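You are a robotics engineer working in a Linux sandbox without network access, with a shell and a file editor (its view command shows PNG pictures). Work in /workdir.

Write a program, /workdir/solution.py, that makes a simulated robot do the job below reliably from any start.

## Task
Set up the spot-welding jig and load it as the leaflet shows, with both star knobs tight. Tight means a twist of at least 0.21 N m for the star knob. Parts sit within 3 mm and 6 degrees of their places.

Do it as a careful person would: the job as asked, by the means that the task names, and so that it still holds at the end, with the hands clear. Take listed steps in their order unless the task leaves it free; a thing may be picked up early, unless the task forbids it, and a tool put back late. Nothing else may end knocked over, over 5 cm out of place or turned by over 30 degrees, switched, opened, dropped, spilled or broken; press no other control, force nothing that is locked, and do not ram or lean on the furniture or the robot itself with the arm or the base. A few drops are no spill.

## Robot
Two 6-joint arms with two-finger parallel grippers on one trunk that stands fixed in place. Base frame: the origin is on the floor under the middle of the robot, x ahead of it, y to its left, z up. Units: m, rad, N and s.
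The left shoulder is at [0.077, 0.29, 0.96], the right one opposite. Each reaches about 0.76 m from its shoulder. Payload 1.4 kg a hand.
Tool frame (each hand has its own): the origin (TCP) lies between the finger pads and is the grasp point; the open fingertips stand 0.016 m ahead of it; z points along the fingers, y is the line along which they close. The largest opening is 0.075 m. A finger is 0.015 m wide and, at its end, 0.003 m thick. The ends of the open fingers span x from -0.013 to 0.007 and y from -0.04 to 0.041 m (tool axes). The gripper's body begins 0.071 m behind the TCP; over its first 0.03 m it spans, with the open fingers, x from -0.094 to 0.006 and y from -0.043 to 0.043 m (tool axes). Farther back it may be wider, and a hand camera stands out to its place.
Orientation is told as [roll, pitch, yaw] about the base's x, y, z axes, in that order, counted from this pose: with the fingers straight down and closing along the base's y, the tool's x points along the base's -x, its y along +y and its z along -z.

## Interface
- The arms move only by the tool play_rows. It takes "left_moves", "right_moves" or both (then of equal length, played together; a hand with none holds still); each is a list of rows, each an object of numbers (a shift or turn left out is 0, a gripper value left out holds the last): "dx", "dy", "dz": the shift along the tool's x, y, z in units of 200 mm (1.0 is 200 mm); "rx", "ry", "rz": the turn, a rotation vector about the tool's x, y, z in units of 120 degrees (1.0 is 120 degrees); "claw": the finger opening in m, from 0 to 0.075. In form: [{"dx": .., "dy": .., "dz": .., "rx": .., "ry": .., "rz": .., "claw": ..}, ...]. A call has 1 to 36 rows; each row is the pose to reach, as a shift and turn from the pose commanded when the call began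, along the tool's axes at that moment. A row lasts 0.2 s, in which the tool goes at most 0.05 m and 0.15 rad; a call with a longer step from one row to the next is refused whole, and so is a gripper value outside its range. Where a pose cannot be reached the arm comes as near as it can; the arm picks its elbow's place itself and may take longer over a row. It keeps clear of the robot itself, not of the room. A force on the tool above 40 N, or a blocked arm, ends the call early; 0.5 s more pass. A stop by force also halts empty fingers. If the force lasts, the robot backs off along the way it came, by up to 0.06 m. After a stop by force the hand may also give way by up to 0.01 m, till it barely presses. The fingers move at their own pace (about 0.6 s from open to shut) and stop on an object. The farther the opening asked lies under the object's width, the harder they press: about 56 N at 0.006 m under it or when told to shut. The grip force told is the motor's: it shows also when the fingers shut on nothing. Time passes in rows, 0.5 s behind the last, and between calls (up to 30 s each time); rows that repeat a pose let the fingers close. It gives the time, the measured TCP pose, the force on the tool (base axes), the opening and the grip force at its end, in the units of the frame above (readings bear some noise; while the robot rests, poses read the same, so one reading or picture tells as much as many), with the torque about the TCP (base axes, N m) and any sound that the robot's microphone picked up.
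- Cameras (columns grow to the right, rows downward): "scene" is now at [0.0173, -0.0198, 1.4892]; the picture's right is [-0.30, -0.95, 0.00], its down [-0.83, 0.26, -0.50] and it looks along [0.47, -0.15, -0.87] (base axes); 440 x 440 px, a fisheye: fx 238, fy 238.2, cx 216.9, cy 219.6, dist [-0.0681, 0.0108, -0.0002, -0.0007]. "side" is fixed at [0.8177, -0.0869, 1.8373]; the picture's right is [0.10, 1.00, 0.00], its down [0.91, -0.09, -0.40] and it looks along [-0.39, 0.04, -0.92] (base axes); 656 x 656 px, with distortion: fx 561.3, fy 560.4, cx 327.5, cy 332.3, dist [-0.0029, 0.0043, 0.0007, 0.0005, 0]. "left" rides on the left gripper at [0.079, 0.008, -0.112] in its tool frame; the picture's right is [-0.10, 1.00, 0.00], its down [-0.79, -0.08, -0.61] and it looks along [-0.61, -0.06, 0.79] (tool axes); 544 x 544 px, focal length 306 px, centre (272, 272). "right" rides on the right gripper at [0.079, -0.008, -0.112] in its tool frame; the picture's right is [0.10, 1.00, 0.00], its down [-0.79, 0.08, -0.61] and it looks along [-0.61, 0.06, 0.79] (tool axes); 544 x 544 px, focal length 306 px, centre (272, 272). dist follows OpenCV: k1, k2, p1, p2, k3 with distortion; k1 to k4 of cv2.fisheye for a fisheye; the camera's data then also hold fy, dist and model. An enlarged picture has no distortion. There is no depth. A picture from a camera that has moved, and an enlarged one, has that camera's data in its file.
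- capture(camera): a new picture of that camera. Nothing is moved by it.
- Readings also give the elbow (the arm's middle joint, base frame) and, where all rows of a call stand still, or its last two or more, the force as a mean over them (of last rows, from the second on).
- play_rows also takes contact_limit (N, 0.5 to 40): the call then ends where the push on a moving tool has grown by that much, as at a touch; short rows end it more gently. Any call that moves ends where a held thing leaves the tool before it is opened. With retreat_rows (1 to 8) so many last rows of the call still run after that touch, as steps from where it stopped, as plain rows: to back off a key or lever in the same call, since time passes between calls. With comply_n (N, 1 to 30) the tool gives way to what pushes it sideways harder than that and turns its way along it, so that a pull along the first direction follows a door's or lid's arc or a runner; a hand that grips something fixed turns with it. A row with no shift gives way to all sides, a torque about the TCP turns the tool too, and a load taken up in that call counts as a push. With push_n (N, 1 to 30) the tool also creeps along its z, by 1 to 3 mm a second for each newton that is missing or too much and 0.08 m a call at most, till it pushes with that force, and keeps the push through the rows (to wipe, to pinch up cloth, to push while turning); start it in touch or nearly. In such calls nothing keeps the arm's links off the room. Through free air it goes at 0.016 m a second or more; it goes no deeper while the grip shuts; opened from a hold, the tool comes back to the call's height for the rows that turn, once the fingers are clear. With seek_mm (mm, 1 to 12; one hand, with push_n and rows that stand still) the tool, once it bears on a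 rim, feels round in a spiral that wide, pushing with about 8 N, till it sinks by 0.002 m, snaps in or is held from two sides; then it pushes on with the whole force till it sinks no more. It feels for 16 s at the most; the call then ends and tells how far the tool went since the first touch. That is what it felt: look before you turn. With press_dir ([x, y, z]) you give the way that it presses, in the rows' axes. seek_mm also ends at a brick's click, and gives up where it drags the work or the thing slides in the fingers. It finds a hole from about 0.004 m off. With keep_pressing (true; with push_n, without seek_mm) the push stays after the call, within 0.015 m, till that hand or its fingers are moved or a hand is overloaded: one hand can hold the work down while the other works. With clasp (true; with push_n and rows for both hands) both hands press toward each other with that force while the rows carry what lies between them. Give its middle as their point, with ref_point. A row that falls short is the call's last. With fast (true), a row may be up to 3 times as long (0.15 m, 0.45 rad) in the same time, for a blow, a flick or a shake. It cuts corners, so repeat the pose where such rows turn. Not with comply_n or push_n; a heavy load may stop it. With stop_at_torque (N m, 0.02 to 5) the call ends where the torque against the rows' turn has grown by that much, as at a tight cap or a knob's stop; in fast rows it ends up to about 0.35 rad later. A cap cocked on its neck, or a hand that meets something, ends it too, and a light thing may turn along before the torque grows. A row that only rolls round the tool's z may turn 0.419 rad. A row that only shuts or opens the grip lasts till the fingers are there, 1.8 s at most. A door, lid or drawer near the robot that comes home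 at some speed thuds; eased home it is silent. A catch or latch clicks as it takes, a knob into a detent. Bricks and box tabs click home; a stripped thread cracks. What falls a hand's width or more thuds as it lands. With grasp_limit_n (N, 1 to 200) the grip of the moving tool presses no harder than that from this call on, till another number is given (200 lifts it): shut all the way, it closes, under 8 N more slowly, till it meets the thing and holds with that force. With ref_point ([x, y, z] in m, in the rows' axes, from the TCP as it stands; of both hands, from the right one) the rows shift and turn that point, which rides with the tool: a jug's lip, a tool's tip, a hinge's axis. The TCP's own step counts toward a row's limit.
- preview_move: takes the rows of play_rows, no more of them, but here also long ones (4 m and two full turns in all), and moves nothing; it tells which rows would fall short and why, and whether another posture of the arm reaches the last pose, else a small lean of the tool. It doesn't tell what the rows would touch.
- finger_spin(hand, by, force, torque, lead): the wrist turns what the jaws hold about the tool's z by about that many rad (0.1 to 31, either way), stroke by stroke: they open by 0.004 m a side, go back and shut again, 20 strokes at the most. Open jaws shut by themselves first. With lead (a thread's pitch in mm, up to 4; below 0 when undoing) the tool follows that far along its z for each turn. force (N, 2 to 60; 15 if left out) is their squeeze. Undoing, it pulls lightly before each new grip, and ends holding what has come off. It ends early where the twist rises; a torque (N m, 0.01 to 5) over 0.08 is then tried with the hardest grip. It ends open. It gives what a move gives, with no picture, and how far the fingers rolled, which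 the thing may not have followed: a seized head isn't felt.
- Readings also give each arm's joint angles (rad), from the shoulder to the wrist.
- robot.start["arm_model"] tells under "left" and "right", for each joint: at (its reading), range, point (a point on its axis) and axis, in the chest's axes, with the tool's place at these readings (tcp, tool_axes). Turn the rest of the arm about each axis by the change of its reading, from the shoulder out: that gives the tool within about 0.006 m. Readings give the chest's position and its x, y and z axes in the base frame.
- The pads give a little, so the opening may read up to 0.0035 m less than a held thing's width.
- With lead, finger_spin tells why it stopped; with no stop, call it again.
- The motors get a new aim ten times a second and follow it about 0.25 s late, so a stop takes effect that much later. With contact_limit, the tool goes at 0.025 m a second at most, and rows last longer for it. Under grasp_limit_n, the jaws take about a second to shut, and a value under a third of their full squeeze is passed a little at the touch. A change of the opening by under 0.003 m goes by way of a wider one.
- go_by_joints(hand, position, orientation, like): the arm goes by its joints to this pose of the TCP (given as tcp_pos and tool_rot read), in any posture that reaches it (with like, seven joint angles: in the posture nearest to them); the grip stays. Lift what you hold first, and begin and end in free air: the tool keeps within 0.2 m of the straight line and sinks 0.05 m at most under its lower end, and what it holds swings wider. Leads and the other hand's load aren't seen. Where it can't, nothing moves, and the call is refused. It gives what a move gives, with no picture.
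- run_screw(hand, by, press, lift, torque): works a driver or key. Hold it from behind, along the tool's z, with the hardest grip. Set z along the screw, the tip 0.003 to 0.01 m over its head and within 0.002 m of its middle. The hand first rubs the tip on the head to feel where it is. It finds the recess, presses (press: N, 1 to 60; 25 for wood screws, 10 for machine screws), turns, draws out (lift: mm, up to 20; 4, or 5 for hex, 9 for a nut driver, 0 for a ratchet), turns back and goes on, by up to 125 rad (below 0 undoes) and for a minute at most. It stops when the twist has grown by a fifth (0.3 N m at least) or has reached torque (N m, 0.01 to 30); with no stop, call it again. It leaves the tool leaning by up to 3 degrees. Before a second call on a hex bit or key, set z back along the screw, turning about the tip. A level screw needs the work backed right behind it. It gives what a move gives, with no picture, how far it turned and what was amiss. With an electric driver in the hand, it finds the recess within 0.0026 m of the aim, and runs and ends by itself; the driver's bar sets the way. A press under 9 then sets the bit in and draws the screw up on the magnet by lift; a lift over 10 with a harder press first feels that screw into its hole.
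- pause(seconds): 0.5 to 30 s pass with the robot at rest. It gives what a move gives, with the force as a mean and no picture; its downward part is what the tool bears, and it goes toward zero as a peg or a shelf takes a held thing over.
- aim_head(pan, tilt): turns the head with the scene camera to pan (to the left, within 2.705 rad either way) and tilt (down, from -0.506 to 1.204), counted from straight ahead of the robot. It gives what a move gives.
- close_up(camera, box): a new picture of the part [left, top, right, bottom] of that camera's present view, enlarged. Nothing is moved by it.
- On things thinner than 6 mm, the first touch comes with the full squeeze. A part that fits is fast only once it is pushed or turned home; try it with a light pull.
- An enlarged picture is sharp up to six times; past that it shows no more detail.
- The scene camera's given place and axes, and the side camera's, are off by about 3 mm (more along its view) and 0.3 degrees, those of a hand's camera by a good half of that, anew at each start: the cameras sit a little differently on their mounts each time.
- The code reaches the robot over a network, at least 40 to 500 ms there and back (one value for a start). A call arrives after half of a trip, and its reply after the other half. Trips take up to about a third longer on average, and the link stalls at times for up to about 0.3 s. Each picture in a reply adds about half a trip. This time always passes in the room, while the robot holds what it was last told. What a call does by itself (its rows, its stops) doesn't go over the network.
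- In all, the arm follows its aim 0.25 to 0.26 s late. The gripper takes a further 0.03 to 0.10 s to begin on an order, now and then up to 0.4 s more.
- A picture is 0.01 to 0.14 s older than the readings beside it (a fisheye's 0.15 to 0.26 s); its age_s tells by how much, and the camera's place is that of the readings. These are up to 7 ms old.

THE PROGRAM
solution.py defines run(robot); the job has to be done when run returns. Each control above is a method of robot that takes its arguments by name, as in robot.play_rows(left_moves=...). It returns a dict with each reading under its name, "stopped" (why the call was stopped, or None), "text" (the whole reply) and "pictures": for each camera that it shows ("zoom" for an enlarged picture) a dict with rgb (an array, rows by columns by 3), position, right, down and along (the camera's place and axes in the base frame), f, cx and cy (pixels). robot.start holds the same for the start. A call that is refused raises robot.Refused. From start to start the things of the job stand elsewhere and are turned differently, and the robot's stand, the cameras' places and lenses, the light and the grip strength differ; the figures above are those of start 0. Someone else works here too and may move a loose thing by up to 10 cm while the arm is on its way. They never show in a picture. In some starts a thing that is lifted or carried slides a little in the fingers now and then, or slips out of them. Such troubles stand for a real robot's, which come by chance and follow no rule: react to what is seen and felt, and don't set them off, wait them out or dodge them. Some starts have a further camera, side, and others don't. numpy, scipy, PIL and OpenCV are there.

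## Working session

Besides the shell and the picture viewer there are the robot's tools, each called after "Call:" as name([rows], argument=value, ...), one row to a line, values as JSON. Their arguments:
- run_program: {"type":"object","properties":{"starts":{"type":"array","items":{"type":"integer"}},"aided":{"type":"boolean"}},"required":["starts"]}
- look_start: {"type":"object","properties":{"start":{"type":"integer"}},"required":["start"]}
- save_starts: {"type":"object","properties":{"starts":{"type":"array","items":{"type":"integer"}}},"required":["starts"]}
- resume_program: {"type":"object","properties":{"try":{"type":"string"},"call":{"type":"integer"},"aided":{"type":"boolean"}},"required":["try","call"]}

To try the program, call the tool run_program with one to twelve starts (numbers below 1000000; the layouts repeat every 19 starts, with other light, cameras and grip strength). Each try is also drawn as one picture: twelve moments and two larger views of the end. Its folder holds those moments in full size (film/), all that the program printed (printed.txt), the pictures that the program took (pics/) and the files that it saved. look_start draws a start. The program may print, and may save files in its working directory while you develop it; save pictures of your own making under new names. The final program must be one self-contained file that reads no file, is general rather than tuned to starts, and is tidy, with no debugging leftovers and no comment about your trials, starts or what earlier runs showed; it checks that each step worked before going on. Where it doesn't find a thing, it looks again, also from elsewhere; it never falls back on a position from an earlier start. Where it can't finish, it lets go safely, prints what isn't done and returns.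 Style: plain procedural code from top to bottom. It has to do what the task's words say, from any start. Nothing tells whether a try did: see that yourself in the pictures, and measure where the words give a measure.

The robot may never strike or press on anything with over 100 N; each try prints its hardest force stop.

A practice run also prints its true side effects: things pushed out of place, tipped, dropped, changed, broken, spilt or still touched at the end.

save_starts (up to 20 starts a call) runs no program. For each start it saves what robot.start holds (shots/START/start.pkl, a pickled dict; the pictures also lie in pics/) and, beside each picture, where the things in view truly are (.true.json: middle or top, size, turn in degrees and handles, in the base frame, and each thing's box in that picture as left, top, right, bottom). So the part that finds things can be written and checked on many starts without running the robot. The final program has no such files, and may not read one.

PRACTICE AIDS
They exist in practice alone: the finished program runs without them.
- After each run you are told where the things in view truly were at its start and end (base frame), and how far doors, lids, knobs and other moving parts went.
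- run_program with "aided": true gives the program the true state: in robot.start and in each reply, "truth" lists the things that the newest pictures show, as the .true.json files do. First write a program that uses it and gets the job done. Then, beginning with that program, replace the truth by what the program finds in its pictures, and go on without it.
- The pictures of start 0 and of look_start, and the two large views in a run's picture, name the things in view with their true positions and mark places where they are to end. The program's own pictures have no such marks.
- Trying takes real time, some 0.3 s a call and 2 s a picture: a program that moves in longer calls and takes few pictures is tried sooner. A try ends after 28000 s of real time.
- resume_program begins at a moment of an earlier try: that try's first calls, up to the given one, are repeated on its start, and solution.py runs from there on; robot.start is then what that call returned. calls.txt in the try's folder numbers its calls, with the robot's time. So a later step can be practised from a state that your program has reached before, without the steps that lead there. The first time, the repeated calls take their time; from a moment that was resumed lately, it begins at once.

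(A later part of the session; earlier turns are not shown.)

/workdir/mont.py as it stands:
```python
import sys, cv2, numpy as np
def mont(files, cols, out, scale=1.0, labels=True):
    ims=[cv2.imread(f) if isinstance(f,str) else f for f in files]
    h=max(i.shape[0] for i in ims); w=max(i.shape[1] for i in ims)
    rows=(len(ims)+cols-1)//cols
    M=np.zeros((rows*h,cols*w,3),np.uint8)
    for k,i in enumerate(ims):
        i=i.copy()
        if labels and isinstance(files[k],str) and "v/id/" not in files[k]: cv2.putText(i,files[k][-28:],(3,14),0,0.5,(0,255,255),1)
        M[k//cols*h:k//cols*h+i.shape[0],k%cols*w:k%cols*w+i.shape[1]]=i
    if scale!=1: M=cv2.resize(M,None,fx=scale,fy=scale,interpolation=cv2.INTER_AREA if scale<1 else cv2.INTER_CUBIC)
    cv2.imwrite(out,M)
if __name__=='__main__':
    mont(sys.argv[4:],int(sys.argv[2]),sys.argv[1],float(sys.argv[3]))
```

```bash
cd /workdir; cat src/p5_survey.py
```

```text
# ---------------------------------------------------------------- finding the things on the table

COUNTS = {"holder": 1, "panel": 1, "channel": 2, "strap": 2, "gold": 4, "copper": 2, "black": 2, "knob": 2}
ON_SIDE = turn(Y, np.pi / 2)
RESTS = {kind: [np.eye(4)] + [ON_SIDE] * (kind in POSTS) for kind in COUNTS}
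CELL = 2 * MM
MAP_SIZE = np.array([500, 1000])
MAP_CORNER = np.array([0.0, -1.0])
TALL = 0.3


def stitched(tiles, f=700.0, size=(1700, 440)):
    """One picture from enlarged parts of a view, which differ in exposure."""
    total, weights = np.zeros(size[::-1] + (3,), np.float32), np.full(size[::-1] + (1,), 1e-9, np.float32)
    for tile in tiles:
        s = f / tile["f"]
        M = np.c_[np.eye(2) * s, (np.array(size) - 1) / 2 - s * (np.array([tile["cx"], tile["cy"]]) - 0.5)]
        image = cv2.warpAffine(tile["rgb"].astype(np.float32), M, size, None, cv2.INTER_CUBIC, cv2.BORDER_REPLICATE)
        weight = cv2.warpAffine(np.float32(np.outer(*map(np.hanning, tile["rgb"].shape[:2]))), M, size)[..., None]
        both = (np.minimum(weight, weights) > 1e-4)[..., 0]
        if both.any():
            image *= np.median((total[both] / weights[both] + 1) / (image[both].clip(0) + 1), 0)
        total, weights = total + image * weight, weights + weight
    return {"rgb": (total / weights).clip(0, 255), "f": f, "cx": size[0] / 2, "cy": size[1] / 2}


def overview():
    """The head's view of the whole table, with both arms out of the way."""
    for arm in job.arms:
        park(arm)
    lens, tiles = job.lens, []
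    for middle in (0.3, -0.3, 0.9, -0.9):
        a = np.arctan(middle + np.array([-0.318, 0.318]))
        left, right = (lens["cx"] + lens["f"] * a * np.polyval(np.r_[lens["dist"][::-1], 1], a * a)).tolist()
        part = [left, lens["cy"] - 25, right, lens["cy"] + 25]
        tiles.append(call("close_up", camera="scene", box=part)["pictures"]["zoom"])
    return make_view(stitched(tiles), job.levelling @ camera_pose(tiles[0]))


def find_plate(view):
    """Finds the jig's plate, and turns the head camera's frame so that the plate is level in it."""
    grid = patch(np.arange(0.3, 0.8, 0.008), np.arange(-0.45, 0.45, 0.008), np.arange(-30, 31, 3) * DEG)
    for height, yaw in [(z, a) for a in (0, 60 * DEG, -60 * DEG) for z in (0.76, 0.72, 0.8)]:
        poses = frame(grid * (1, 1, 0) + Z * height) @ turn(Z, grid[:, 2] + yaw)
        face = PLATE.edges[PLATE.edges[:, 2] == 0]
        score = np.concatenate([match(face, chunk, view, 4, 100) for chunk in np.array_split(poses, 40)])
        found = []
        for _ in range(4):
            best = score.argmax()
            score[norm(grid[:, :2] - grid[best, :2]) < 0.03] = -1
            found.append(search(PLATE, poses[best], [view], poses[best], doubt(6, 10, 0, 2), (3, 2, 1, 1)))
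        T = max(found, key=lambda pair: pair[1])[0]
        fit = refine([(PLATE, np.eye(4))], T, [view], T, doubt(10, 10, 0.35, 3))
        if fit.share > 0.8:
            job.plate = frame(fit.T[:3, 3]) @ turn(Z, heading(fit.T))
            job.table = job.plate[2, 3] - PLATE_THICKNESS
            job.levelling = job.plate @ inv(fit.T)
            view.T = job.levelling @ view.T
            return True
    return False


def colour_maps(view):
    """How much each pixel looks like each kind of thing, judged against the table's wood."""
    logs = np.log(cv2.GaussianBlur(view.rgb.astype(np.float32), (0, 0), 0.7) + 12)
    around = apply(job.plate, patch(np.arange(-20, 21), np.arange(-50, 51), 0) * 0.01 - Z * PLATE_THICKNESS)
    col, row = np.rint(project(view, around)).clip(0, view.size - 1).astype(int).T
    warm = logs[row, col][logs[row, col, 0] - logs[row, col, 2] > 0.3]
    logs -= np.median(warm if len(warm) else logs[row, col], 0)
    red, blue, light = logs[..., 0] - logs[..., 1], logs[..., 2] - logs[..., 1], logs[..., 1]
    depth, hue = np.hypot(red, blue), np.arctan2(blue, red) / DEG
    vivid = np.clip((depth - 0.08) / 0.1, 0, 1)
    hues = (-150, -54), (-54, -3), (-3, 72), (78, 170)
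    gold, copper, strap, cool = (vivid * ((hue > a) & (hue < b)) for a, b in hues)
    grey = cool * (depth < 0.6)
    dark = (light < -1.1) & (depth < 0.6) & (gold + copper + strap < 0.9)
    return {"wood": (depth < 0.16) & (light > -0.8), "holder": cool - grey, "gold": gold, "copper": copper,
            "strap": strap * (depth > 0.22), "black": np.maximum(grey * (light < -0.25), dark),
            "knob": np.maximum(grey * (light < 0.05), dark), "panel": grey * (light > -0.6),
            "channel": grey * (light > -1.3)}


def things(parts):
    return [(PLATE, job.plate)] + [(part.shape, part.T) for part in parts]


def solids_of(items):
    return [faces for sh, T in items for faces in placed(sh.solids, T)]


def centre_of(sh, T):
    return apply(T, Z * sh.middle)


def resting(sh, rest, x, y, yaw, level):
    """The pose of a thing that rests on this level, with its middle over x, y."""
    T = rest @ frame(-Z * sh.middle)
    return frame((x, y, level - apply(T, sh.corners)[:, 2].min())) @ turn(Z, yaw) @ T


def paint(image, pixels, value):
    outer = cv2.convexHull(np.rint(pixels.clip(-5000, 5000) * 8).astype(np.int32))
    cv2.fillConvexPoly(image, outer, value, cv2.LINE_8, 3)


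def disc(radius):
    return cv2.getStructuringElement(cv2.MORPH_ELLIPSE, (2 * round(radius) + 1,) * 2)


def silhouettes(view, items, grow):
    mask = np.zeros(view.size[::-1], np.uint8)
    for sh, T in items:
        for hull in sh.hulls:
            paint(mask, project(view, apply(T, hull)), 1)
    return cv2.dilate(mask, disc(grow))


def cell(points):
    """Row and column of the map's cells under these points."""
    index = np.rint((points[..., :2] - MAP_CORNER) / CELL).clip(0, MAP_SIZE - 1).astype(int)
    return index[..., 0], index[..., 1]


def flattened(view, mask):
    """What the picture's mask tells of each cell of the map, at the table's level."""
    cells = np.float32([(0, 0), (0, 499), (999, 0), (999, 499)])
    pixels = project(view, np.c_[cells[:, ::-1] * CELL + MAP_CORNER, [job.table] * 4])
    M = cv2.getPerspectiveTransform(pixels.astype(np.float32), cells)
    return cv2.warpPerspective(mask.astype(np.uint8), M, (1000, 500), flags=cv2.INTER_NEAREST)


def map_table(view, colours, parts):
    """Maps the table's top, and the heights of whatever isn't one of the known things."""
    wood = cv2.morphologyEx(flattened(view, colours["wood"]), cv2.MORPH_OPEN, disc(2))
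    known = flattened(view, silhouettes(view, things(parts), 4))
    labels = cv2.connectedComponents(wood | known)[1]
    top = np.zeros_like(wood)
    paint(top, np.argwhere((labels == labels[cell(job.plate[:3, 3])]) & (wood > 0))[:, ::-1], 1)
    other, inner, middle = 1 - (wood | known), cv2.erode(top, disc(4)), cell(job.plate[:3, 3])[0]
    other[:middle] &= inner[:middle]
    bulk = cv2.dilate(cv2.morphologyEx(other, cv2.MORPH_OPEN, disc(42)), disc(25)) & other
    bulk = cv2.morphologyEx(bulk, cv2.MORPH_OPEN, disc(12)) & inner
    beside = 1 - cv2.dilate(top, disc(40))
    beside[:top.any(1).argmax()] = 0
    job.top = inner - bulk
    other = cv2.morphologyEx(other & inner, cv2.MORPH_OPEN, disc(3))
    job.strange = np.maximum(other * 0.06, (bulk | beside) * TALL).astype(np.float32)


def examine(kind, T, view, colour, hidden, sigma):
    """Fits one thing near the pose T, and rates the fit from 0 to about 1."""
    sh = SHAPES[kind]
    pivot = frame(centre_of(sh, T))
    T = search(sh, T, [view], pivot, sigma, (2, 1, 1), hidden, 200, [colour])[0]
    fit = refine([(sh, np.eye(4))], T, [view], pivot, sigma, hidden=hidden, reaches=(2, 2))
    edges = match(outline(sh, fit.T, view, hidden), fit.T[None], view, 1)[0]
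    inside = tint(sh, fit.T[None], view, colour, hidden)[0]
    mask = silhouettes(view, [(sh, fit.T)], 2)
    ring = cv2.dilate(mask, disc(3)) > mask
    spill = (colour[ring] > 0.95).sum() / (ring.sum() + 1)
    fit.kind = kind
    fit.rating = (1.5 * edges + 0.5) * fit.share * min(fit.count / 50, 1)
    fit.rating *= min(inside + 0.3, 1) * (1 - min(2 * spill, 0.3))
    return fit


def candidates(kind, view, colour, items, most):
    """Fits of this kind of thing at the places where its colour shows and nothing known explains it."""
    sh, hidden = SHAPES[kind], solids_of(items)
    colour = colour * (1 - silhouettes(view, items, 2))
    size, length = np.sort(np.ptp(sh.corners[:, :2], axis=0))
    span = size * view.f / norm(view.T[:3, 3] - job.plate[:3, 3])
    blurred = cv2.GaussianBlur(colour.astype(np.float32), (0, 0), min(0.35 * span, 20))
    peaks = np.argwhere((blurred > 0.2) & (blurred == cv2.dilate(blurred, np.ones((9, 9)))))
    spots = on_level(view, peaks[np.argsort(-blurred[tuple(peaks.T)]), ::-1], job.table + sh.middle)
    shrinks = np.maximum(np.rint(span / 25 * np.array([1.5, 1])), (2, 1)).clip(1, 4).tolist()
    fits, tried = [], []
    for spot in spots[job.top[cell(spots)] > 0]:
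        if len(tried) == most or any(norm(spot - other) < 0.4 * size for other in tried):
            continue
        tried.append(spot)
        for rest in RESTS[kind]:
            turns = sh.turns if rest[2, 2] > 0.5 else 1
            level = resting(sh, rest, 0, 0, 0, job.table)[2, 3] + (rest[:3, 2] * sh.middle)[2]
            spot = on_level(view, project(view, spot[None]), level)[0]
            starts = [search(sh, resting(sh, rest, *spot[:2], yaw, job.table), [view], frame(spot),
                             doubt(max(length / MM / 7, 5), 0, 0, 8 * (turns > 0)), shrinks, hidden, 150, [colour])
                      for yaw in (np.arange(0, 359 / turns, 20) * DEG if turns else [0])]
            for T, _ in sorted(starts, key=lambda pair: -pair[1])[:4]:
                fits.append(examine(kind, T, view, colour, hidden, doubt(2, 0, 0, 5 * (turns > 0))))
    return fits


def overlaps(fit, part):
    points = apply(fit.T, np.vstack([SHAPES[fit.kind].skin * 0.8, Z * SHAPES[fit.kind].middle]))
    faces = planes(apply(part.T, part.shape.corners))
    return ((points @ faces[:, :3].T + faces[:, 3]).max(1) < MM).mean() > 0.15


def new_part(kind, T, rating):
    """A part that has been whole before is in doubt when found anew: it may have fallen any way up."""
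    return Record(kind=kind, shape=SHAPES[kind], T=T, rating=rating, seated=False, tight=False,
                  sure=kind not in job.whole)


def lacking():
    return [kind for kind in COUNTS if sum(part.kind == kind for part in job.parts) < COUNTS[kind]]


def detect(view, colours):
    """Adds to the list of parts those that are lacking and show in this view."""
    for group in (["holder"], ["panel"], ["strap"], ["gold", "copper"], ["black", "knob"], ["channel"]):
        if not set(group) & set(lacking()):
            continue
        fits = [fit for kind in group
                for fit in candidates(kind, view, colours[kind], things(job.parts), COUNTS[kind] + 4)]
        new = []
        for fit in sorted(fits, key=lambda fit: -fit.rating):
            if fit.rating > 0.55 and not any(overlaps(fit, part) for part in new):
                new.append(new_part(fit.kind, fit.T, fit.rating))
                if fit.kind in lacking():
                    job.parts.append(new[-1])


def snapshot():
    """What is kept of the overview to compare later ones with: its picture, and where the parts were."""
    return Record(soft=job.view.soft, spots=np.array([part.T[:3, 3] for part in job.parts]).reshape(-1, 3))


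def changes(view, before):
    """Where an overview differs from an earlier one."""
    ratio = np.log(view.soft / before.soft)
    return np.abs(ratio - np.median(ratio[::4, ::4], (0, 1))).max(2) > 0.07


def reexamine(part, sigma):
    others = things(others_than(part))
    covered = silhouettes(job.view, others, 2) > silhouettes(job.view, [(part.shape, part.T)], 0)
    return examine(part.kind, part.T, job.view, job.colours[part.kind] * ~covered, solids_of(others), sigma)


def stirred(before, seated):
    """The seated or the loose parts that were handled, or look different, since an earlier overview."""
    changed = changes(job.view, before)
    return [part for part in job.parts if part.seated == seated
            and (part is job.handled or changed[silhouettes(job.view, [(part.shape, part.T)], 2) > 0].mean() > 0.03)]


def follow(part):
    """Checks in the overview that a loose part is where it should be, and strikes it off if not."""
    fit = reexamine(part, doubt(2, 0, 0, 2 * turnable(part)))
    if fit.rating > min(0.7 * part.rating, 0.65) and fit.share > 0.7:
        part.T, part.rating = fit.T, fit.rating
    else:
        job.parts.remove(part)


def audit(part):
    """Puts a seated part in doubt if the overview doesn't show it in its place."""
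    if part.kind in POSTS and any(other.kind == "panel" and other.seated for other in job.parts):
        return
    fit = reexamine(part, doubt(2, 0, 0, 2 * turnable(part)))
    if fit.count > 40 and (fit.share < 0.6 or norm(offset(fit.T, part.T)[:3]) > 4.5 * MM):
        part.seated = part.sure = False


def askew(part):
    """Whether a loose part lies on something other than the table."""
    return not part.seated and apply(part.T, part.shape.corners)[:, 2].min() > job.table + 8 * MM


def survey():
    """Follows the parts in a new overview, finds those that have gone, and maps the table."""
    before = snapshot()
    job.view = overview()
    job.colours = colour_maps(job.view)
    for part in stirred(before, False):
        follow(part)
    if lacking():
        map_table(job.view, job.colours, job.parts)
        detect(job.view, job.colours)
    map_table(job.view, job.colours, job.parts)
    if not lacking() and not any(askew(part) or not part.sure for part in job.parts):
        for part in stirred(job.audited, True):
            audit(part)
        job.audited = snapshot()
    for kind in set(COUNTS) - set(lacking()):
        if (job.handled or kind not in job.whole) and all(part.sure for part in job.parts if part.kind == kind):
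            job.whole[kind] = snapshot()
    job.handled = None
    map_heights(job.parts)


def others_than(part):
    return [other for other in job.parts if other is not part]


def turnable(part):
    """Whether a turn about the upright changes how the part looks."""
    return part.shape.turns > 0 or abs(part.T[2, 2]) < 0.7
```

View /workdir/runs/026_start1004/film.png

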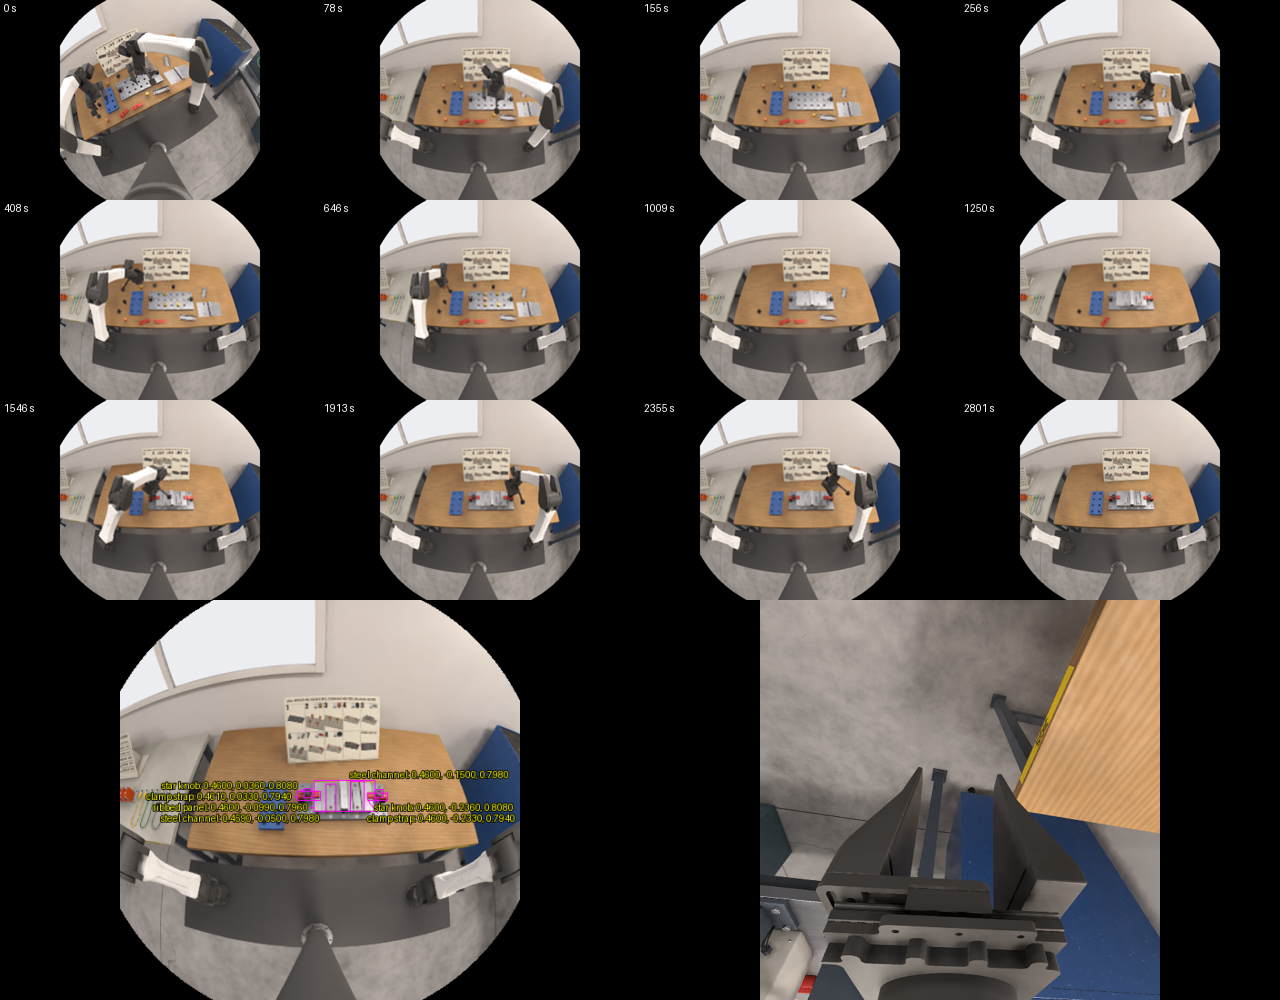

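```bash
cd /workdir; awk '$2>1500{printf "%s%s", ($4=="play_rows"?"p":$4=="capture"?"[C" $1 "@" int($2) "]":$4=="close_up"?"z":$4=="pause"?"":$4=="go_by_joints"?"J":$4), ""} END{print ""}' runs/026_start1004/calls.txt; ls runs/026_start1004/pics/*right.png | tail -60 | xargs -n1 basename | tr '\n' ' '
```

```text
pp[C697@1503]ppppppppppppppppppppppppppppppppppppppppppppppppppppJpppppp[C758@1699]Jppzzzzpp[C769@1729]ppp[C774@1738]pp[C778@1747]pppppppzzzzp[C792@1778]pzzzzpp[C801@1804]ppppp[C808@1818]ppppJppzzzzp[C822@1846]pzzzzpp[C831@1868]p[C834@1872]ppp[C839@1882]pp[C843@1890]pppppppp[C853@1910]ppppppppp[C864@1933]pppppppp[C874@1954]ppppppp[C883@1972]pppppppppp[C895@1997]ppppppp[C904@2017]ppppppzzzzpp[C918@2045]ppzzzzp[C927@2067]p[C930@2071]ppp[C935@2081]pp[C939@2088]ppppppppp[C950@2111]ppppppp[C959@2130]pppppppppp[C971@2155]ppppppppp[C982@2178]pppppppppp[C994@2203]pppppppp[C1004@2224]ppppppzzzzp[C1017@2246]pzzzzp[C1025@2264]p[C1028@2267]ppp[C1033@2277]pp[C1037@2284]pppppppppp[C1049@2309]pppppppppp[C1061@2334]ppppppppp[C1072@2357]pppppppp[C1082@2378]pppppppp[C1092@2399]ppppppp[C1101@2418]ppppppzzzzp[C1114@2438]pzzzzp[C1122@2455]p[C1125@2458]ppp[C1130@2467]pp[C1134@2475]pppppppppp[C1146@2497]pzzzzp[C1154@2514]pzzzzp[C1162@2535]ppp[C1167@2544]pp[C1171@2551]pppppppppp[C1183@2573]pzzzzp[C1191@2589]pp[C1195@2596]pppppppppppppppppppppppppppppppppppppppppppppppppppJpppppp[C1255@2792]Jpzzzz
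1211_right.png 1219_right.png 1227_right.png 1232_right.png 1236_right.png 1248_right.png 1256_right.png 125_right.png 1260_right.png 130_right.png 1322_right.png 135_right.png 146_right.png 155_right.png 161_right.png 166_right.png 175_right.png 465_right.png 471_right.png 475_right.png 482_right.png 491_right.png 496_right.png 501_right.png 509_right.png 518_right.png 523_right.png 527_right.png 536_right.png 545_right.png 551_right.png 555_right.png 559_right.png 566_right.png 576_right.png 604_right.png 610_right.png 615_right.png 624_right.png 660_right.png 663_right.png 670_right.png 675_right.png 850_right.png 859_right.png 867_right.png 881_right.png 890_right.png 893_right.png 898_right.png 902_right.png 912_right.png 924_right.png 934_right.png 943_right.png 955_right.png 965_right.png 988_right.png 991_right.png 996_right.png 
```

```bash
cd /workdir; P=runs/026_start1004/pics; ls $P/*right.png | xargs -n1 basename | sort -n | awk -F_ '$1>840{printf "%s ", $1}'; echo; python3 mont.py v/a.png 5 0.58 $(for n in 850 859 867 881 890 893 898 902 912 924 934 943 955 965 988; do echo $P/${n}_right.png; done)
```

```text
850 859 867 881 890 893 898 902 912 924 934 943 955 965 988 991 996 1000 1011 1021 1033 1044 1056 1066 1080 1088 1091 1096 1100 1112 1124 1136 1146 1156 1165 1178 1186 1189 1194 1198 1211 1219 1227 1232 1236 1248 1256 1260 1322 
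```

View /workdir/v/a.png

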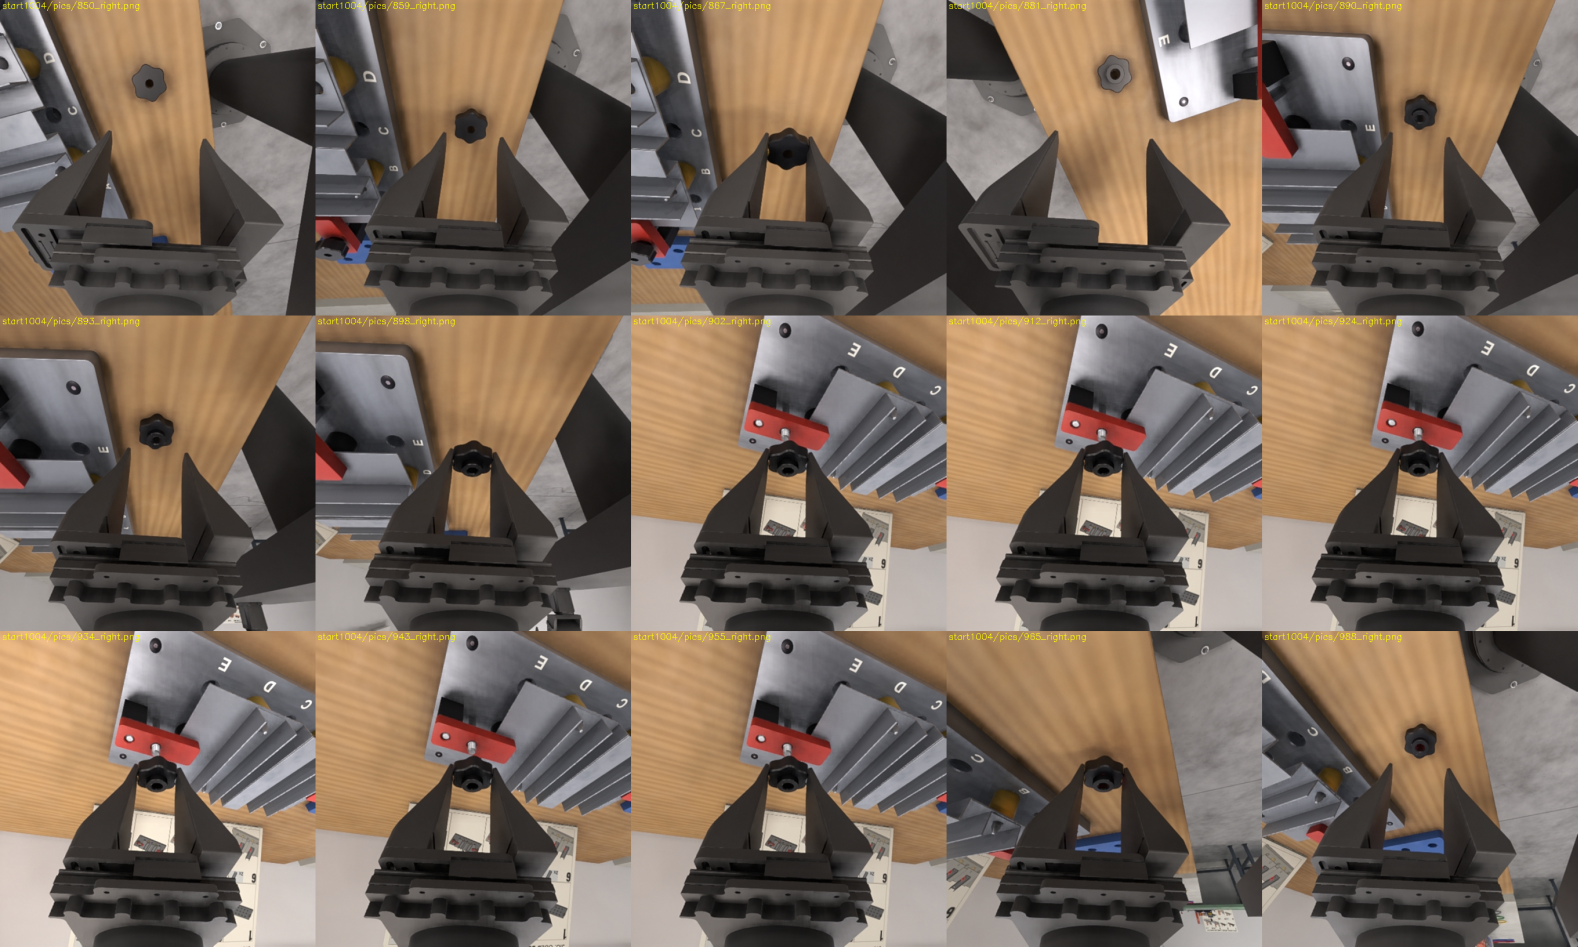

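```bash
cd /workdir; P=runs/026_start1004/pics; python3 mont.py v/a.png 6 0.48 $(for n in 1088 1091 1096 1100 1165 1178 1186 1189 1194 1198 1211 1219 1227 1232 1236 1248 1256 1260; do echo $P/${n}_right.png; done); ls $P/*left.png | xargs -n1 basename | sort -n | awk -F_ '$1>740{printf "%s ", $1}'; cat src/p2_shapes.py | sed -n 1,152p
```

```text
748 752 815 827 832 836 979 # ---------------------------------------------------------------- the things' shapes
# An edge is a set of rows: point, direction, dark side (0 if unknown) and the side from which
# it shows (0 if from any). Solids are convex and hide what lies behind them. Rods are upright
# cylinders, whose outline depends on the view. All of these are given in mm.

def line(a, b, step=3, facing=(0, 0, 0)):
    a, b = np.array(a, float), np.array(b, float)
    n = max(2, int(norm(b - a) / step))
    points = a + (b - a) * (np.arange(n)[:, None] + 0.5) / n
    return np.c_[points, np.tile(np.r_[unit(b - a), 0, facing], (n, 1))]


def circle(x, y, z, r, n=24, dark=0, facing=(0, 0), lobes=0.0):
    a = (np.arange(n) + 0.5) * 2 * np.pi / n
    out, along = np.c_[np.cos(a), np.sin(a), 0 * a], np.c_[-np.sin(a), np.cos(a), 0 * a]
    radius = (r + lobes * np.cos(6 * a))[:, None]
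    along = unit(along * radius - out * 6 * lobes * np.sin(6 * a)[:, None])
    side = np.cross(along, Z) * facing[0] + Z * facing[1]
    return np.c_[(x, y, z) + out * radius, along, np.full(n, dark), side]


def rectangle(x0, x1, y0, y1, z, corner=0, step=3):
    return np.vstack([line((x0 + corner, y, z), (x1 - corner, y, z), step) for y in (y0, y1)]
                     + [line((x, y0 + corner, z), (x, y1 - corner, z), step) for x in (x0, x1)])


def box(x0, x1, y0, y1, z0, z1):
    return np.array([(x, y, z) for x in (x0, x1) for y in (y0, y1) for z in (z0, z1)], float)


def drum(x, y, rings, n=16):
    a = np.arange(n) * 2 * np.pi / n
    return np.vstack([np.c_[x + r * np.cos(a), y + r * np.sin(a), np.full(n, z)] for r, z in rings])


def patch(xs, ys, zs):
    return np.stack(np.meshgrid(xs, ys, zs), -1).reshape(-1, 3).astype(float)


def planes(points):
    return np.unique(ConvexHull(points).equations.round(5), axis=0)


def shape(edges, solids, rods=(), skin=(), **facts):
    edges = np.vstack(edges)
    edges[:, :3] *= MM
    return Record(edges=edges, hulls=[s * MM for s in solids], solids=[planes(s * MM) for s in solids],
                  corners=np.vstack(solids) * MM, rods=rods, skin=np.reshape(skin, (-1, 3)) * MM, **facts)


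def post_shape(pin):
    edges = [circle(0, 0, 42, 11.45, 40), circle(0, 0, 41, 12.4, 40, facing=(1, 1)),
             circle(0, 0, 14.6, 12.4, 40), circle(0, 0, 1.3, 8)]
    solids = [drum(0, 0, [(12.4, 14.4), (12.4, 41), (11.45, 42)], 24), drum(0, 0, [(8, 0), (8, 14.4)])]
    rods = [(0, 0, 12.4, 15, 40), (0, 0, 8, 1, 14)]
    if pin:
        edges.append(circle(0, 0, 42, 4, 12))
        solids.append(drum(0, 0, [(4, 42), (4, 48), (1.3, 56)], 12))
        rods.append((0, 0, 4, 42, 48))
    skin = drum(0, 0, [(4, 0), (8, 6), (12.5, 21), (12.5, 28), (12.5, 35), (8, 42)], 12)
    return shape(edges, solids, rods, skin, width=25 * MM, middle=26 * MM, turns=0)


def knob_shape():
    edges = [circle(0, 0, 18, 15.6, 60, lobes=1.3), circle(0, 0, 17.1, 16.3, 60, facing=(1, 1), lobes=1.3),
             circle(0, 0, 7, 16.3, 60, facing=(1, 0), lobes=1.3), circle(0, 0, 18, 4.1, 20, dark=1),
             circle(0, 0, 7, 16.3, 60, facing=(-0.2, -1), lobes=1.3), circle(0, 0, 0, 9, 30, facing=(0, -1)),
             circle(0, 0, 0, 4.1, 20, dark=-1, facing=(0, -1))]
    solids = [drum(0, 0, [(15.8, 7.3), (15.8, 16.5)], 12), drum(0, 0, [(9, 0), (9, 7.3)], 12)]
    skin = drum(0, 0, [(7, 18), (12, 18), (16, 12), (12, 7.2), (6.5, 0)], 12)
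    return shape(edges, solids, [(0, 0, 9, 0, 7)], skin, width=32 * MM, middle=10 * MM, turns=6)


def strap_shape():
    edges = [rectangle(-41, 41, -13, 13, z, corner=4) for z in (0.3, 11.7)]
    for x in (3, 29):
        edges += [circle(x, 0, 12, 5.4, dark=1), circle(x, 0, 11.15, 4.55, dark=1, facing=(-1, 1))]
    skin = np.vstack([patch(np.linspace(-36, 36, 9), (-9, 9), 12), patch((-33, -23, -13, 16), 0, 12)])
    return shape(edges, [box(-41, 41, -13, 13, 0, 11.2)], (), skin, width=26 * MM, middle=6 * MM, turns=1)


def channel_shape():
    edges, solids = [], [box(-62, 62, -17.4, 17.4, 0, 1)]
    for s in (-1, 1):
        edges += [circle(50 * s, 0, 1, 4.8), line((62 * s, -17, 0.8), (62 * s, 17, 0.8)),
                  line((-62, 17.3 * s, 21.6), (62, 17.3 * s, 21.6), 4),
                  line((-62, 17.4 * s, 0), (62, 17.4 * s, 0), 4, facing=Y * s),
                  line((-62, 16.3 * s, 1.2), (62, 16.3 * s, 1.2), 8, facing=-Y * s),
                  line((-62, 17.4 * s, 0), (62, 17.4 * s, 0), 4, facing=-Z), circle(50 * s, 0, 0, 4.8, facing=(0, -1))]
        edges += [line((x, 17.2 * s, 0), (x, 17.2 * s, 21.6)) for x in (-62, 62)]
        solids.append(box(-62, 62, 16.4 * s, 17.4 * s, 0, 21.6))
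    skin = np.vstack([patch(np.linspace(-40, 40, 7), (-10, 0, 10), 1.2), patch((-57, 57), (-11, 11), 1.2),
                      patch(np.linspace(-54, 54, 7), (-17.5, -16.3, 16.3, 17.5), 14),
                      patch(np.linspace(-40, 40, 7), (-9, 9), -0.1)])
    return shape(edges, solids, (), skin, width=35 * MM, middle=7 * MM, turns=2)


def panel_shape():
    edges = [circle(x, y, 1, 4.8) for x in (-50, 50) for y in (-50, 50)]
    for s in (-1, 1):
        edges += [line((-64, y * s, z), (64, y * s, z), 5) for y, z in ((115.9, 0.8), (12.8, 19.3), (13.1, 1.2))]
        edges.append(line((64 * s, -13, 19.3), (64 * s, 13, 19.3)))
        for x in (-64, 64):
            edges += [line((x, 13 * s, 0.8), (x, 116 * s, 0.8), 5), line((x, 12.9 * s, 1), (x, 12.9 * s, 19))]
    solids = [box(-64, 64, -116, 116, 0, 1), box(-64, 64, -12.9, 12.9, 0, 19.3)]
    skin = np.vstack([patch((-57, -30, 0, 30, 57), (-108, -80, -35, 35, 80, 108), 1.2), patch((-50, 0, 50), 0, 19.3)])
    return shape(edges, solids, (), skin, width=26 * MM, middle=3 * MM, turns=2)


def holder_shape():
    edges = [rectangle(-105, 105, -50, 50, z, corner=8, step=6) for z in (0, 18)]
    skin = patch(np.linspace(-98, 98, 5), (-44, 0, 44), 18)
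    return shape(edges, [box(-105, 105, -50, 50, 0, 18)], (), skin, middle=9 * MM, turns=2)


def plate_shape():
    edges = [rectangle(-81.8, 81.8, -177.8, 177.8, 0, corner=8, step=6)]
    edges += [circle(x, y, 0, 4.95, 12, dark=1) for x in (-64, 64) for y in (-160, 160)]
    for x, y, _ in patch((-50, 0, 50), (-100, -50, 0, 50, 100), 0):
        edges += [circle(x, y, 0, 9.08, 20, dark=1), circle(x, y, -1, 8.12, 20, dark=1, facing=(-1, 1))]
    solids, rods = [box(-82, 82, -178, 178, -18, -1)], []
    for s in (-1, 1):
        y0, y1 = sorted((150 * s, 174 * s))
        edges += [rectangle(-13.4, 13.4, y0, y1, z, corner=1) for z in (0, 29.2)]
        edges += [line((x, y, 0), (x, y, 29.2)) for x in (-13.4, 13.4) for y in (y0, y1)]
        edges += [circle(0, 136 * s, 51.6, 3.1, 12), circle(0, 162 * s, 40.8, 2.1, 8)]
        solids += [box(-13.4, 13.4, y0, y1, 0, 29.2), drum(0, 136 * s, [(3.9, 0), (3.9, 50.8), (3.1, 51.6)], 12),
                   drum(0, 162 * s, [(4, 29), (4, 38.8), (2.1, 40.8)], 12)]
        rods += [(0, 136 * s, 3.9, 0, 50), (0, 162 * s, 4.05, 29.2, 38)]
    return shape(edges, solids, rods)


def finger_points(gap, side):
    """Corners of one finger in the tool's frame, in mm."""
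    points = np.array([(-3, 0, 16.5), (6, 0, 16.5), (-3, 3, 16.5), (6, 3, 16.5), (8, 0, 0), (8, 6, 0),
                       (-65, 0, -70), (9, 0, -70), (-65, 28, -70), (9, 28, -70)], float)
    return (points + Y * gap / MM / 2) * (1, side, 1)


def gripper_solids(gap):
    hulls = [box(-100, 8, -90, 90, -200, -69), finger_points(gap, 1), finger_points(gap, -1)]
    return [planes(points * MM) for points in hulls]


PLATE = plate_shape()
PLATE_THICKNESS = 18 * MM
SHAPES = {"gold": post_shape(True), "copper": post_shape(False), "black": post_shape(False),
          "panel": panel_shape(), "channel": channel_shape(), "strap": strap_shape(),
          "knob": knob_shape(), "holder": holder_shape()}
POSTS = ("gold", "copper", "black")
```

View /workdir/v/a.png

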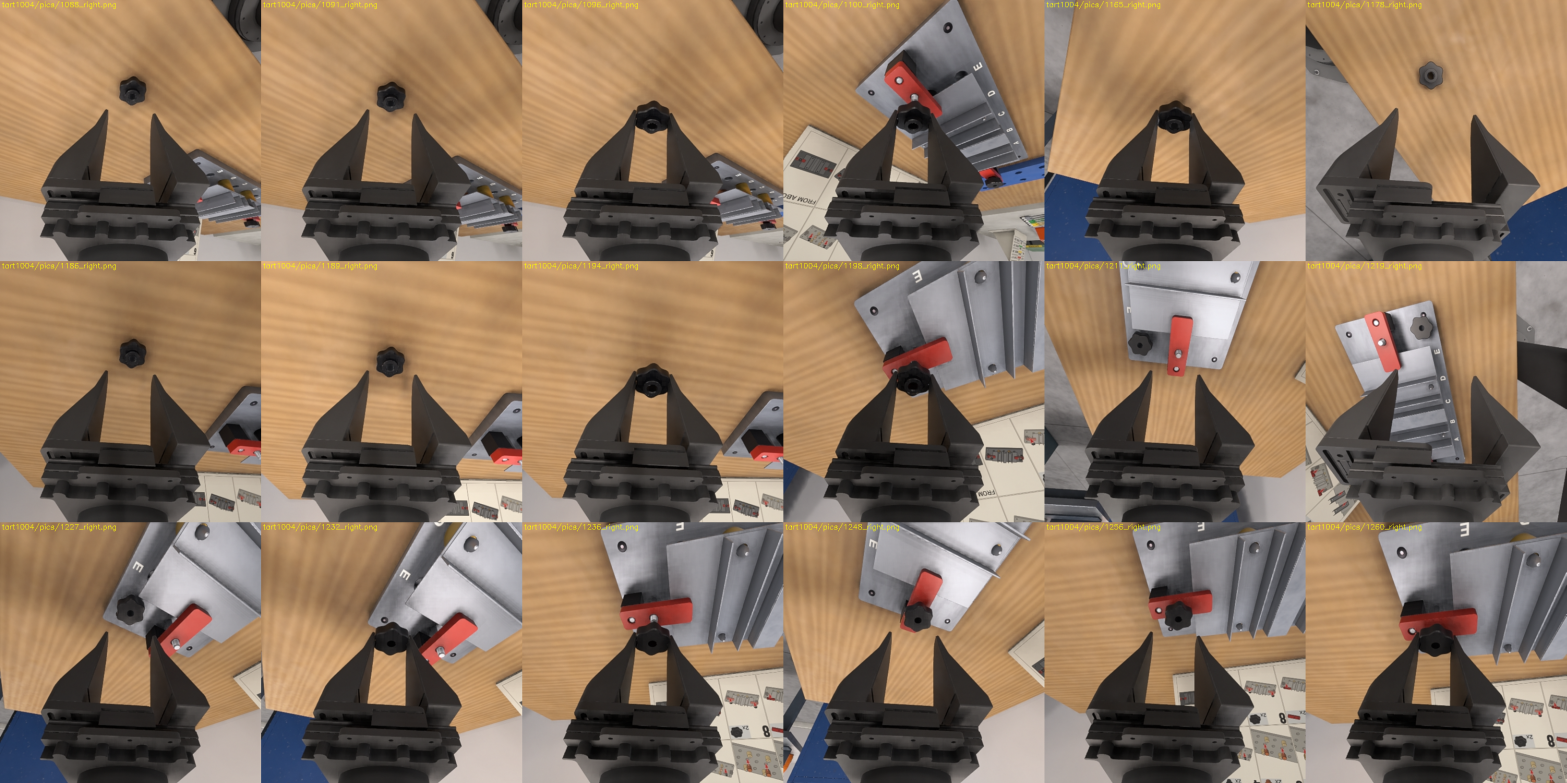

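```bash
cd /workdir; cat src/p3_vision.py
```

```text
# ---------------------------------------------------------------- fitting shapes to pictures

def camera_pose(picture):
    axes = np.array([picture["right"], picture["down"], picture["along"]]).T
    return frame(picture["position"], rot(rotvec(axes)))


def make_view(picture, pose, hidden=()):
    """A picture with its camera's pose and the solids that block its view."""
    image = np.sqrt(picture["rgb"].astype(np.float32) + 8) * 16
    return Record(T=pose, f=picture["f"], centre=np.array([picture["cx"], picture["cy"]]) - 0.5,
                  rgb=picture["rgb"], image=image, soft=cv2.GaussianBlur(image, (0, 0), 0.8),
                  size=np.array(image.shape[1::-1]), hidden=list(hidden), maps={}, zoom=1)


def project(view, points):
    q = apply(inv(view.T), points)
    return view.f * q[..., :2] / np.maximum(q[..., 2:], 1e-3) + view.centre


def on_level(view, pixels, z):
    """Where the rays through these pixels meet the level z."""
    rays = np.c_[(pixels - view.centre) / view.f, np.ones(len(pixels))] @ view.T[:3, :3].T
    return view.T[:3, 3] + rays * ((z - view.T[2, 3]) / np.minimum(rays[:, 2], -0.05))[:, None]


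def placed(solids, T):
    return [faces @ inv(T) for faces in solids]


def blocked(points, eye, solids, margin):
    hidden = np.zeros(len(points), bool)
    for faces in solids:
        a = points @ faces[:, :3].T + faces[:, 3] - margin
        b = faces[:, :3] @ eye + faces[:, 3] - margin
        near = np.flatnonzero(~(a[:, b > 0] > 0).any(1))
        a = a[near]
        t = a / np.where(np.abs(a - b) < 1e-12, 1e-12, a - b)
        hidden[near] |= np.where(a > 0, t, 0).max(1) < np.where(b > 0, t, 1).min(1)
    return hidden


def in_sight(sh, T, view, points, hidden):
    """Which of these points of the shape the view shows."""
    world = apply(T, points)
    pixels = project(view, world)
    seen = ((pixels > 3) & (pixels < view.size - 4)).all(1)
    seen[seen] = ~blocked(points[seen], apply(inv(T), view.T[:3, 3]), sh.solids, -0.3 * MM)
    seen[seen] = ~blocked(world[seen], view.T[:3, 3], hidden, -0.3 * MM)
    seen[seen] = ~blocked(world[seen], view.T[:3, 3], view.hidden, 0.5 * MM)
    return seen


def outline(sh, T, view, hidden=()):
    """The edge points of the shape that the view shows, in the shape's own frame."""
    eye = apply(inv(T), view.T[:3, 3])
    edges = [sh.edges]
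    for x, y, r, z0, z1 in sh.rods:
        d = eye[:2] / MM - (x, y)
        for side in (-1, 1) if norm(d) > 1.2 * r else ():
            a = np.arctan2(d[1], d[0]) + side * np.arccos(r / norm(d))
            p = (x + r * np.cos(a), y + r * np.sin(a))
            edges.append(line((*p, z0), (*p, z1), 2) * np.r_[[MM] * 3, [1] * 7])
    edges = np.vstack(edges)
    edges = edges[((eye - edges[:, :3]) * edges[:, 7:]).sum(1) >= 0]
    return edges[in_sight(sh, T, view, edges[:, :3], hidden)]


def doubt(across, height, tilt, yaw):
    """Standard errors of a pose, from mm and degrees."""
    return np.array([across * MM, across * MM, height * MM, tilt * DEG, tilt * DEG, yaw * DEG])


def edge_maps(view, shrink):
    """How near each pixel of the shrunk picture is to an edge, for eight directions."""
    if shrink not in view.maps:
        size = np.rint(view.size / shrink).astype(int).tolist()
        image = cv2.GaussianBlur(cv2.resize(view.image, size, interpolation=cv2.INTER_AREA), (0, 0), 0.7)
        gx, gy = cv2.Sobel(image, cv2.CV_32F, 1, 0) / 8, cv2.Sobel(image, cv2.CV_32F, 0, 1) / 8
        xx, xy, yy = (cv2.transform(g, np.full((1, 3), 1 / 3)) for g in (gx * gx, gx * gy, gy * gy))
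        angles = np.arange(8) * np.pi / 8
        slopes = [np.sqrt(np.abs(xx * c * c + xy * (2 * c * s) + yy * s * s))
                  for c, s in zip(np.cos(angles).tolist(), np.sin(angles).tolist())]
        view.maps[shrink] = np.zeros((8, size[1] + 2, size[0] + 2), np.float32)
        for i in range(8):
            edge = np.maximum(slopes[i] - slopes[i - 4], 0)
            edge = cv2.GaussianBlur(edge / (edge + 4), (0, 0), 0.8)
            view.maps[shrink][i, 1:-1, 1:-1] = edge - 0.6 * cv2.blur(edge, (15, 15))
    return view.maps[shrink]


def match(edges, poses, view, shrink, most=200):
    """For each pose, how well the edges lie on edges of the picture."""
    if len(edges) < 8:
        return np.zeros(len(poses))
    edges = edges[np.linspace(0, len(edges) - 1, min(most, len(edges))).astype(int)].astype(np.float32)
    maps = edge_maps(view, shrink)
    A = (inv(view.T) @ poses).astype(np.float32)
    q, d = ((A[:, :3, :3].reshape(-1, 3) @ e.T).reshape(len(A), 3, -1) for e in (edges[:, :3], edges[:, 3:6]))
    q += A[:, :3, 3:]
    u, v = q[:, 0] / q[:, 2], q[:, 1] / q[:, 2]
    way = np.rint(np.arctan2(d[:, 0] - u * d[:, 2], v * d[:, 2] - d[:, 1]) * (8 / np.pi)).astype(int) % 8
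    col, row = (((w * view.f + (c + 0.5)) * ((n - 2) / size) + 1).clip(0, n - 1).astype(int)
                for w, c, n, size in zip((u, v), view.centre.tolist(), maps.shape[:0:-1], view.size.tolist()))
    return maps[way, row, col].mean(1)


def tint(sh, poses, view, colour, hidden):
    """For each pose, how much of the shape's face has its colour; the first pose tells what shows."""
    skin = sh.skin[in_sight(sh, poses[0], view, sh.skin, hidden)]
    col, row = np.rint(project(view, apply(poses, skin))).clip(0, view.size - 1).astype(int).transpose(2, 0, 1)
    return colour[row, col].sum(1) / (len(skin) + 0.1)


def agreement(sh, poses, views, shrink, hidden, colours=()):
    """For each pose, how well the shape's edges and its colour show in the views; the first pose tells what shows."""
    score = sum(match(outline(sh, poses[0], view, hidden), poses, view, shrink * view.zoom) for view in views)
    score += 0.4 * sum(tint(sh, poses, view, colour, hidden) for view, colour in zip(views, colours))
    return score / len(views)


def search(sh, T, views, pivot, sigma, shrinks, hidden=(), tries=1500, colours=()):
    """The best matching pose near T, found coarse to fine; sigma is its doubt about the pivot."""
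    sigma = np.maximum(sigma, 1e-7)
    best, spread = np.zeros((1, 6)), 1.0
    for shrink in shrinks:
        steps = np.vstack([best, best[RANDOM.integers(len(best), size=tries)]
                           + RANDOM.normal(size=(tries, 6)) * sigma * spread])
        poses = pivot @ nudge(steps) @ (inv(pivot) @ T)
        score = agreement(sh, poses, views, shrink, hidden, colours)
        order = np.argsort(0.001 * ((steps / sigma) ** 2).sum(1) - score)[:15]
        best, spread = steps[order], spread * 0.4
    return poses[order[0]], score[order[0]]


def edge_candidates(view, pixels, normals, dark, reach):
    """Offsets along the normals at which the picture has edges, and their weights."""
    steps = np.arange(-reach - 2, reach + 2.01, 0.5)
    across = np.c_[normals[:, 1], -normals[:, 0]]
    profile = 0
    for aside in (-1.5, 0, 1.5):
        q = ((pixels + aside * across)[:, None] + steps[:, None] * normals[:, None]).astype(np.float32)
        profile = profile + cv2.remap(view.soft, q[..., 0], q[..., 1], cv2.INTER_CUBIC,
                                      borderMode=cv2.BORDER_REPLICATE) / 3
    slope = (profile[:, 3:] - profile[:, :-3]) / 1.5
    g = np.sqrt((slope ** 2).mean(2)) * np.where(slope.mean(2) * dark[:, None] < 0, 0.4, 1)
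    left, mid, right = g[:, :-2], g[:, 1:-1], g[:, 2:]
    peak = (mid >= left) & (mid > right)
    spots = steps[1:-4] + 0.75 + peak * 0.25 * (right - left) / np.maximum(2 * mid - left - right, 1e-6)
    return spots, peak * mid ** 2 / (mid ** 2 + 4) * mid / (g.max(1, keepdims=True) + 1e-6)


def refine(items, T, views, pivot, sigma, start=None, hidden=(), reaches=(5, 3, 2)):
    """Fits a rigid group of (shape, place in the group) to the views' edges; T is the prior pose.

    Tells the count of edge points in view, the share of them that lie on edges, and the extent that these cover.
    """
    sigma = np.maximum(sigma, 1e-7)
    fit = Record(T=T if start is None else start, share=0.0, count=0, extent=0, info=np.zeros((6, 6)))
    for reach in reaches:
        rows = []
        for i, (sh, place) in enumerate(items):
            pose = fit.T @ place
            others = [s for j, (o, p) in enumerate(items) if j != i for s in placed(o.solids, fit.T @ p)]
            for view in views:
                edges = outline(sh, pose, view, others + list(hidden))
                if len(edges) == 0:
                    continue
                points = apply(pose, edges[:, :3])
                pixels = project(view, points)
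                along = unit(project(view, points + 1e-4 * edges[:, 3:6] @ pose[:3, :3].T) - pixels)
                normals = np.c_[-along[:, 1], along[:, 0]]
                q = apply(inv(view.T), points)
                a = np.c_[normals, -(normals * q[:, :2]).sum(1) / q[:, 2]] * view.f / q[:, 2:]
                a = a @ view.T[:3, :3].T @ pivot[:3, :3]
                rows.append((np.c_[a, np.cross(apply(inv(pivot), points), a)], pixels,
                             *edge_candidates(view, pixels, normals, edges[:, 6], reach)))
        if not rows:
            break
        J, pixels, spots, weight = (np.vstack(column) for column in zip(*rows))
        so_far = offset(inv(pivot) @ fit.T @ inv(T) @ pivot, np.eye(4))
        step = np.zeros(6)
        for width in np.geomspace(0.6 * reach, max(0.7, 0.25 * reach), 5):
            w = weight * np.exp(-0.5 * ((spots - (J @ step)[:, None]) / width) ** 2)
            trust = w.sum(1) / (w.sum(1) + 0.15)
            target = (w * spots).sum(1) / (w.sum(1) + 1e-9)
            weighted = J.T * trust / (2 * max(width, 0.8)) ** 2
            fit.info = weighted @ J
            step = np.linalg.solve(fit.info + np.diag(sigma ** -2.0), weighted @ target - so_far / sigma ** 2)
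        fit.T = pivot @ nudge(step) @ inv(pivot) @ fit.T
        fit.share, fit.count = float((trust > 0.45).mean()), len(J)
        fit.extent = len(np.unique(pixels[trust > 0.45] // 6, axis=0))
    return fit
```

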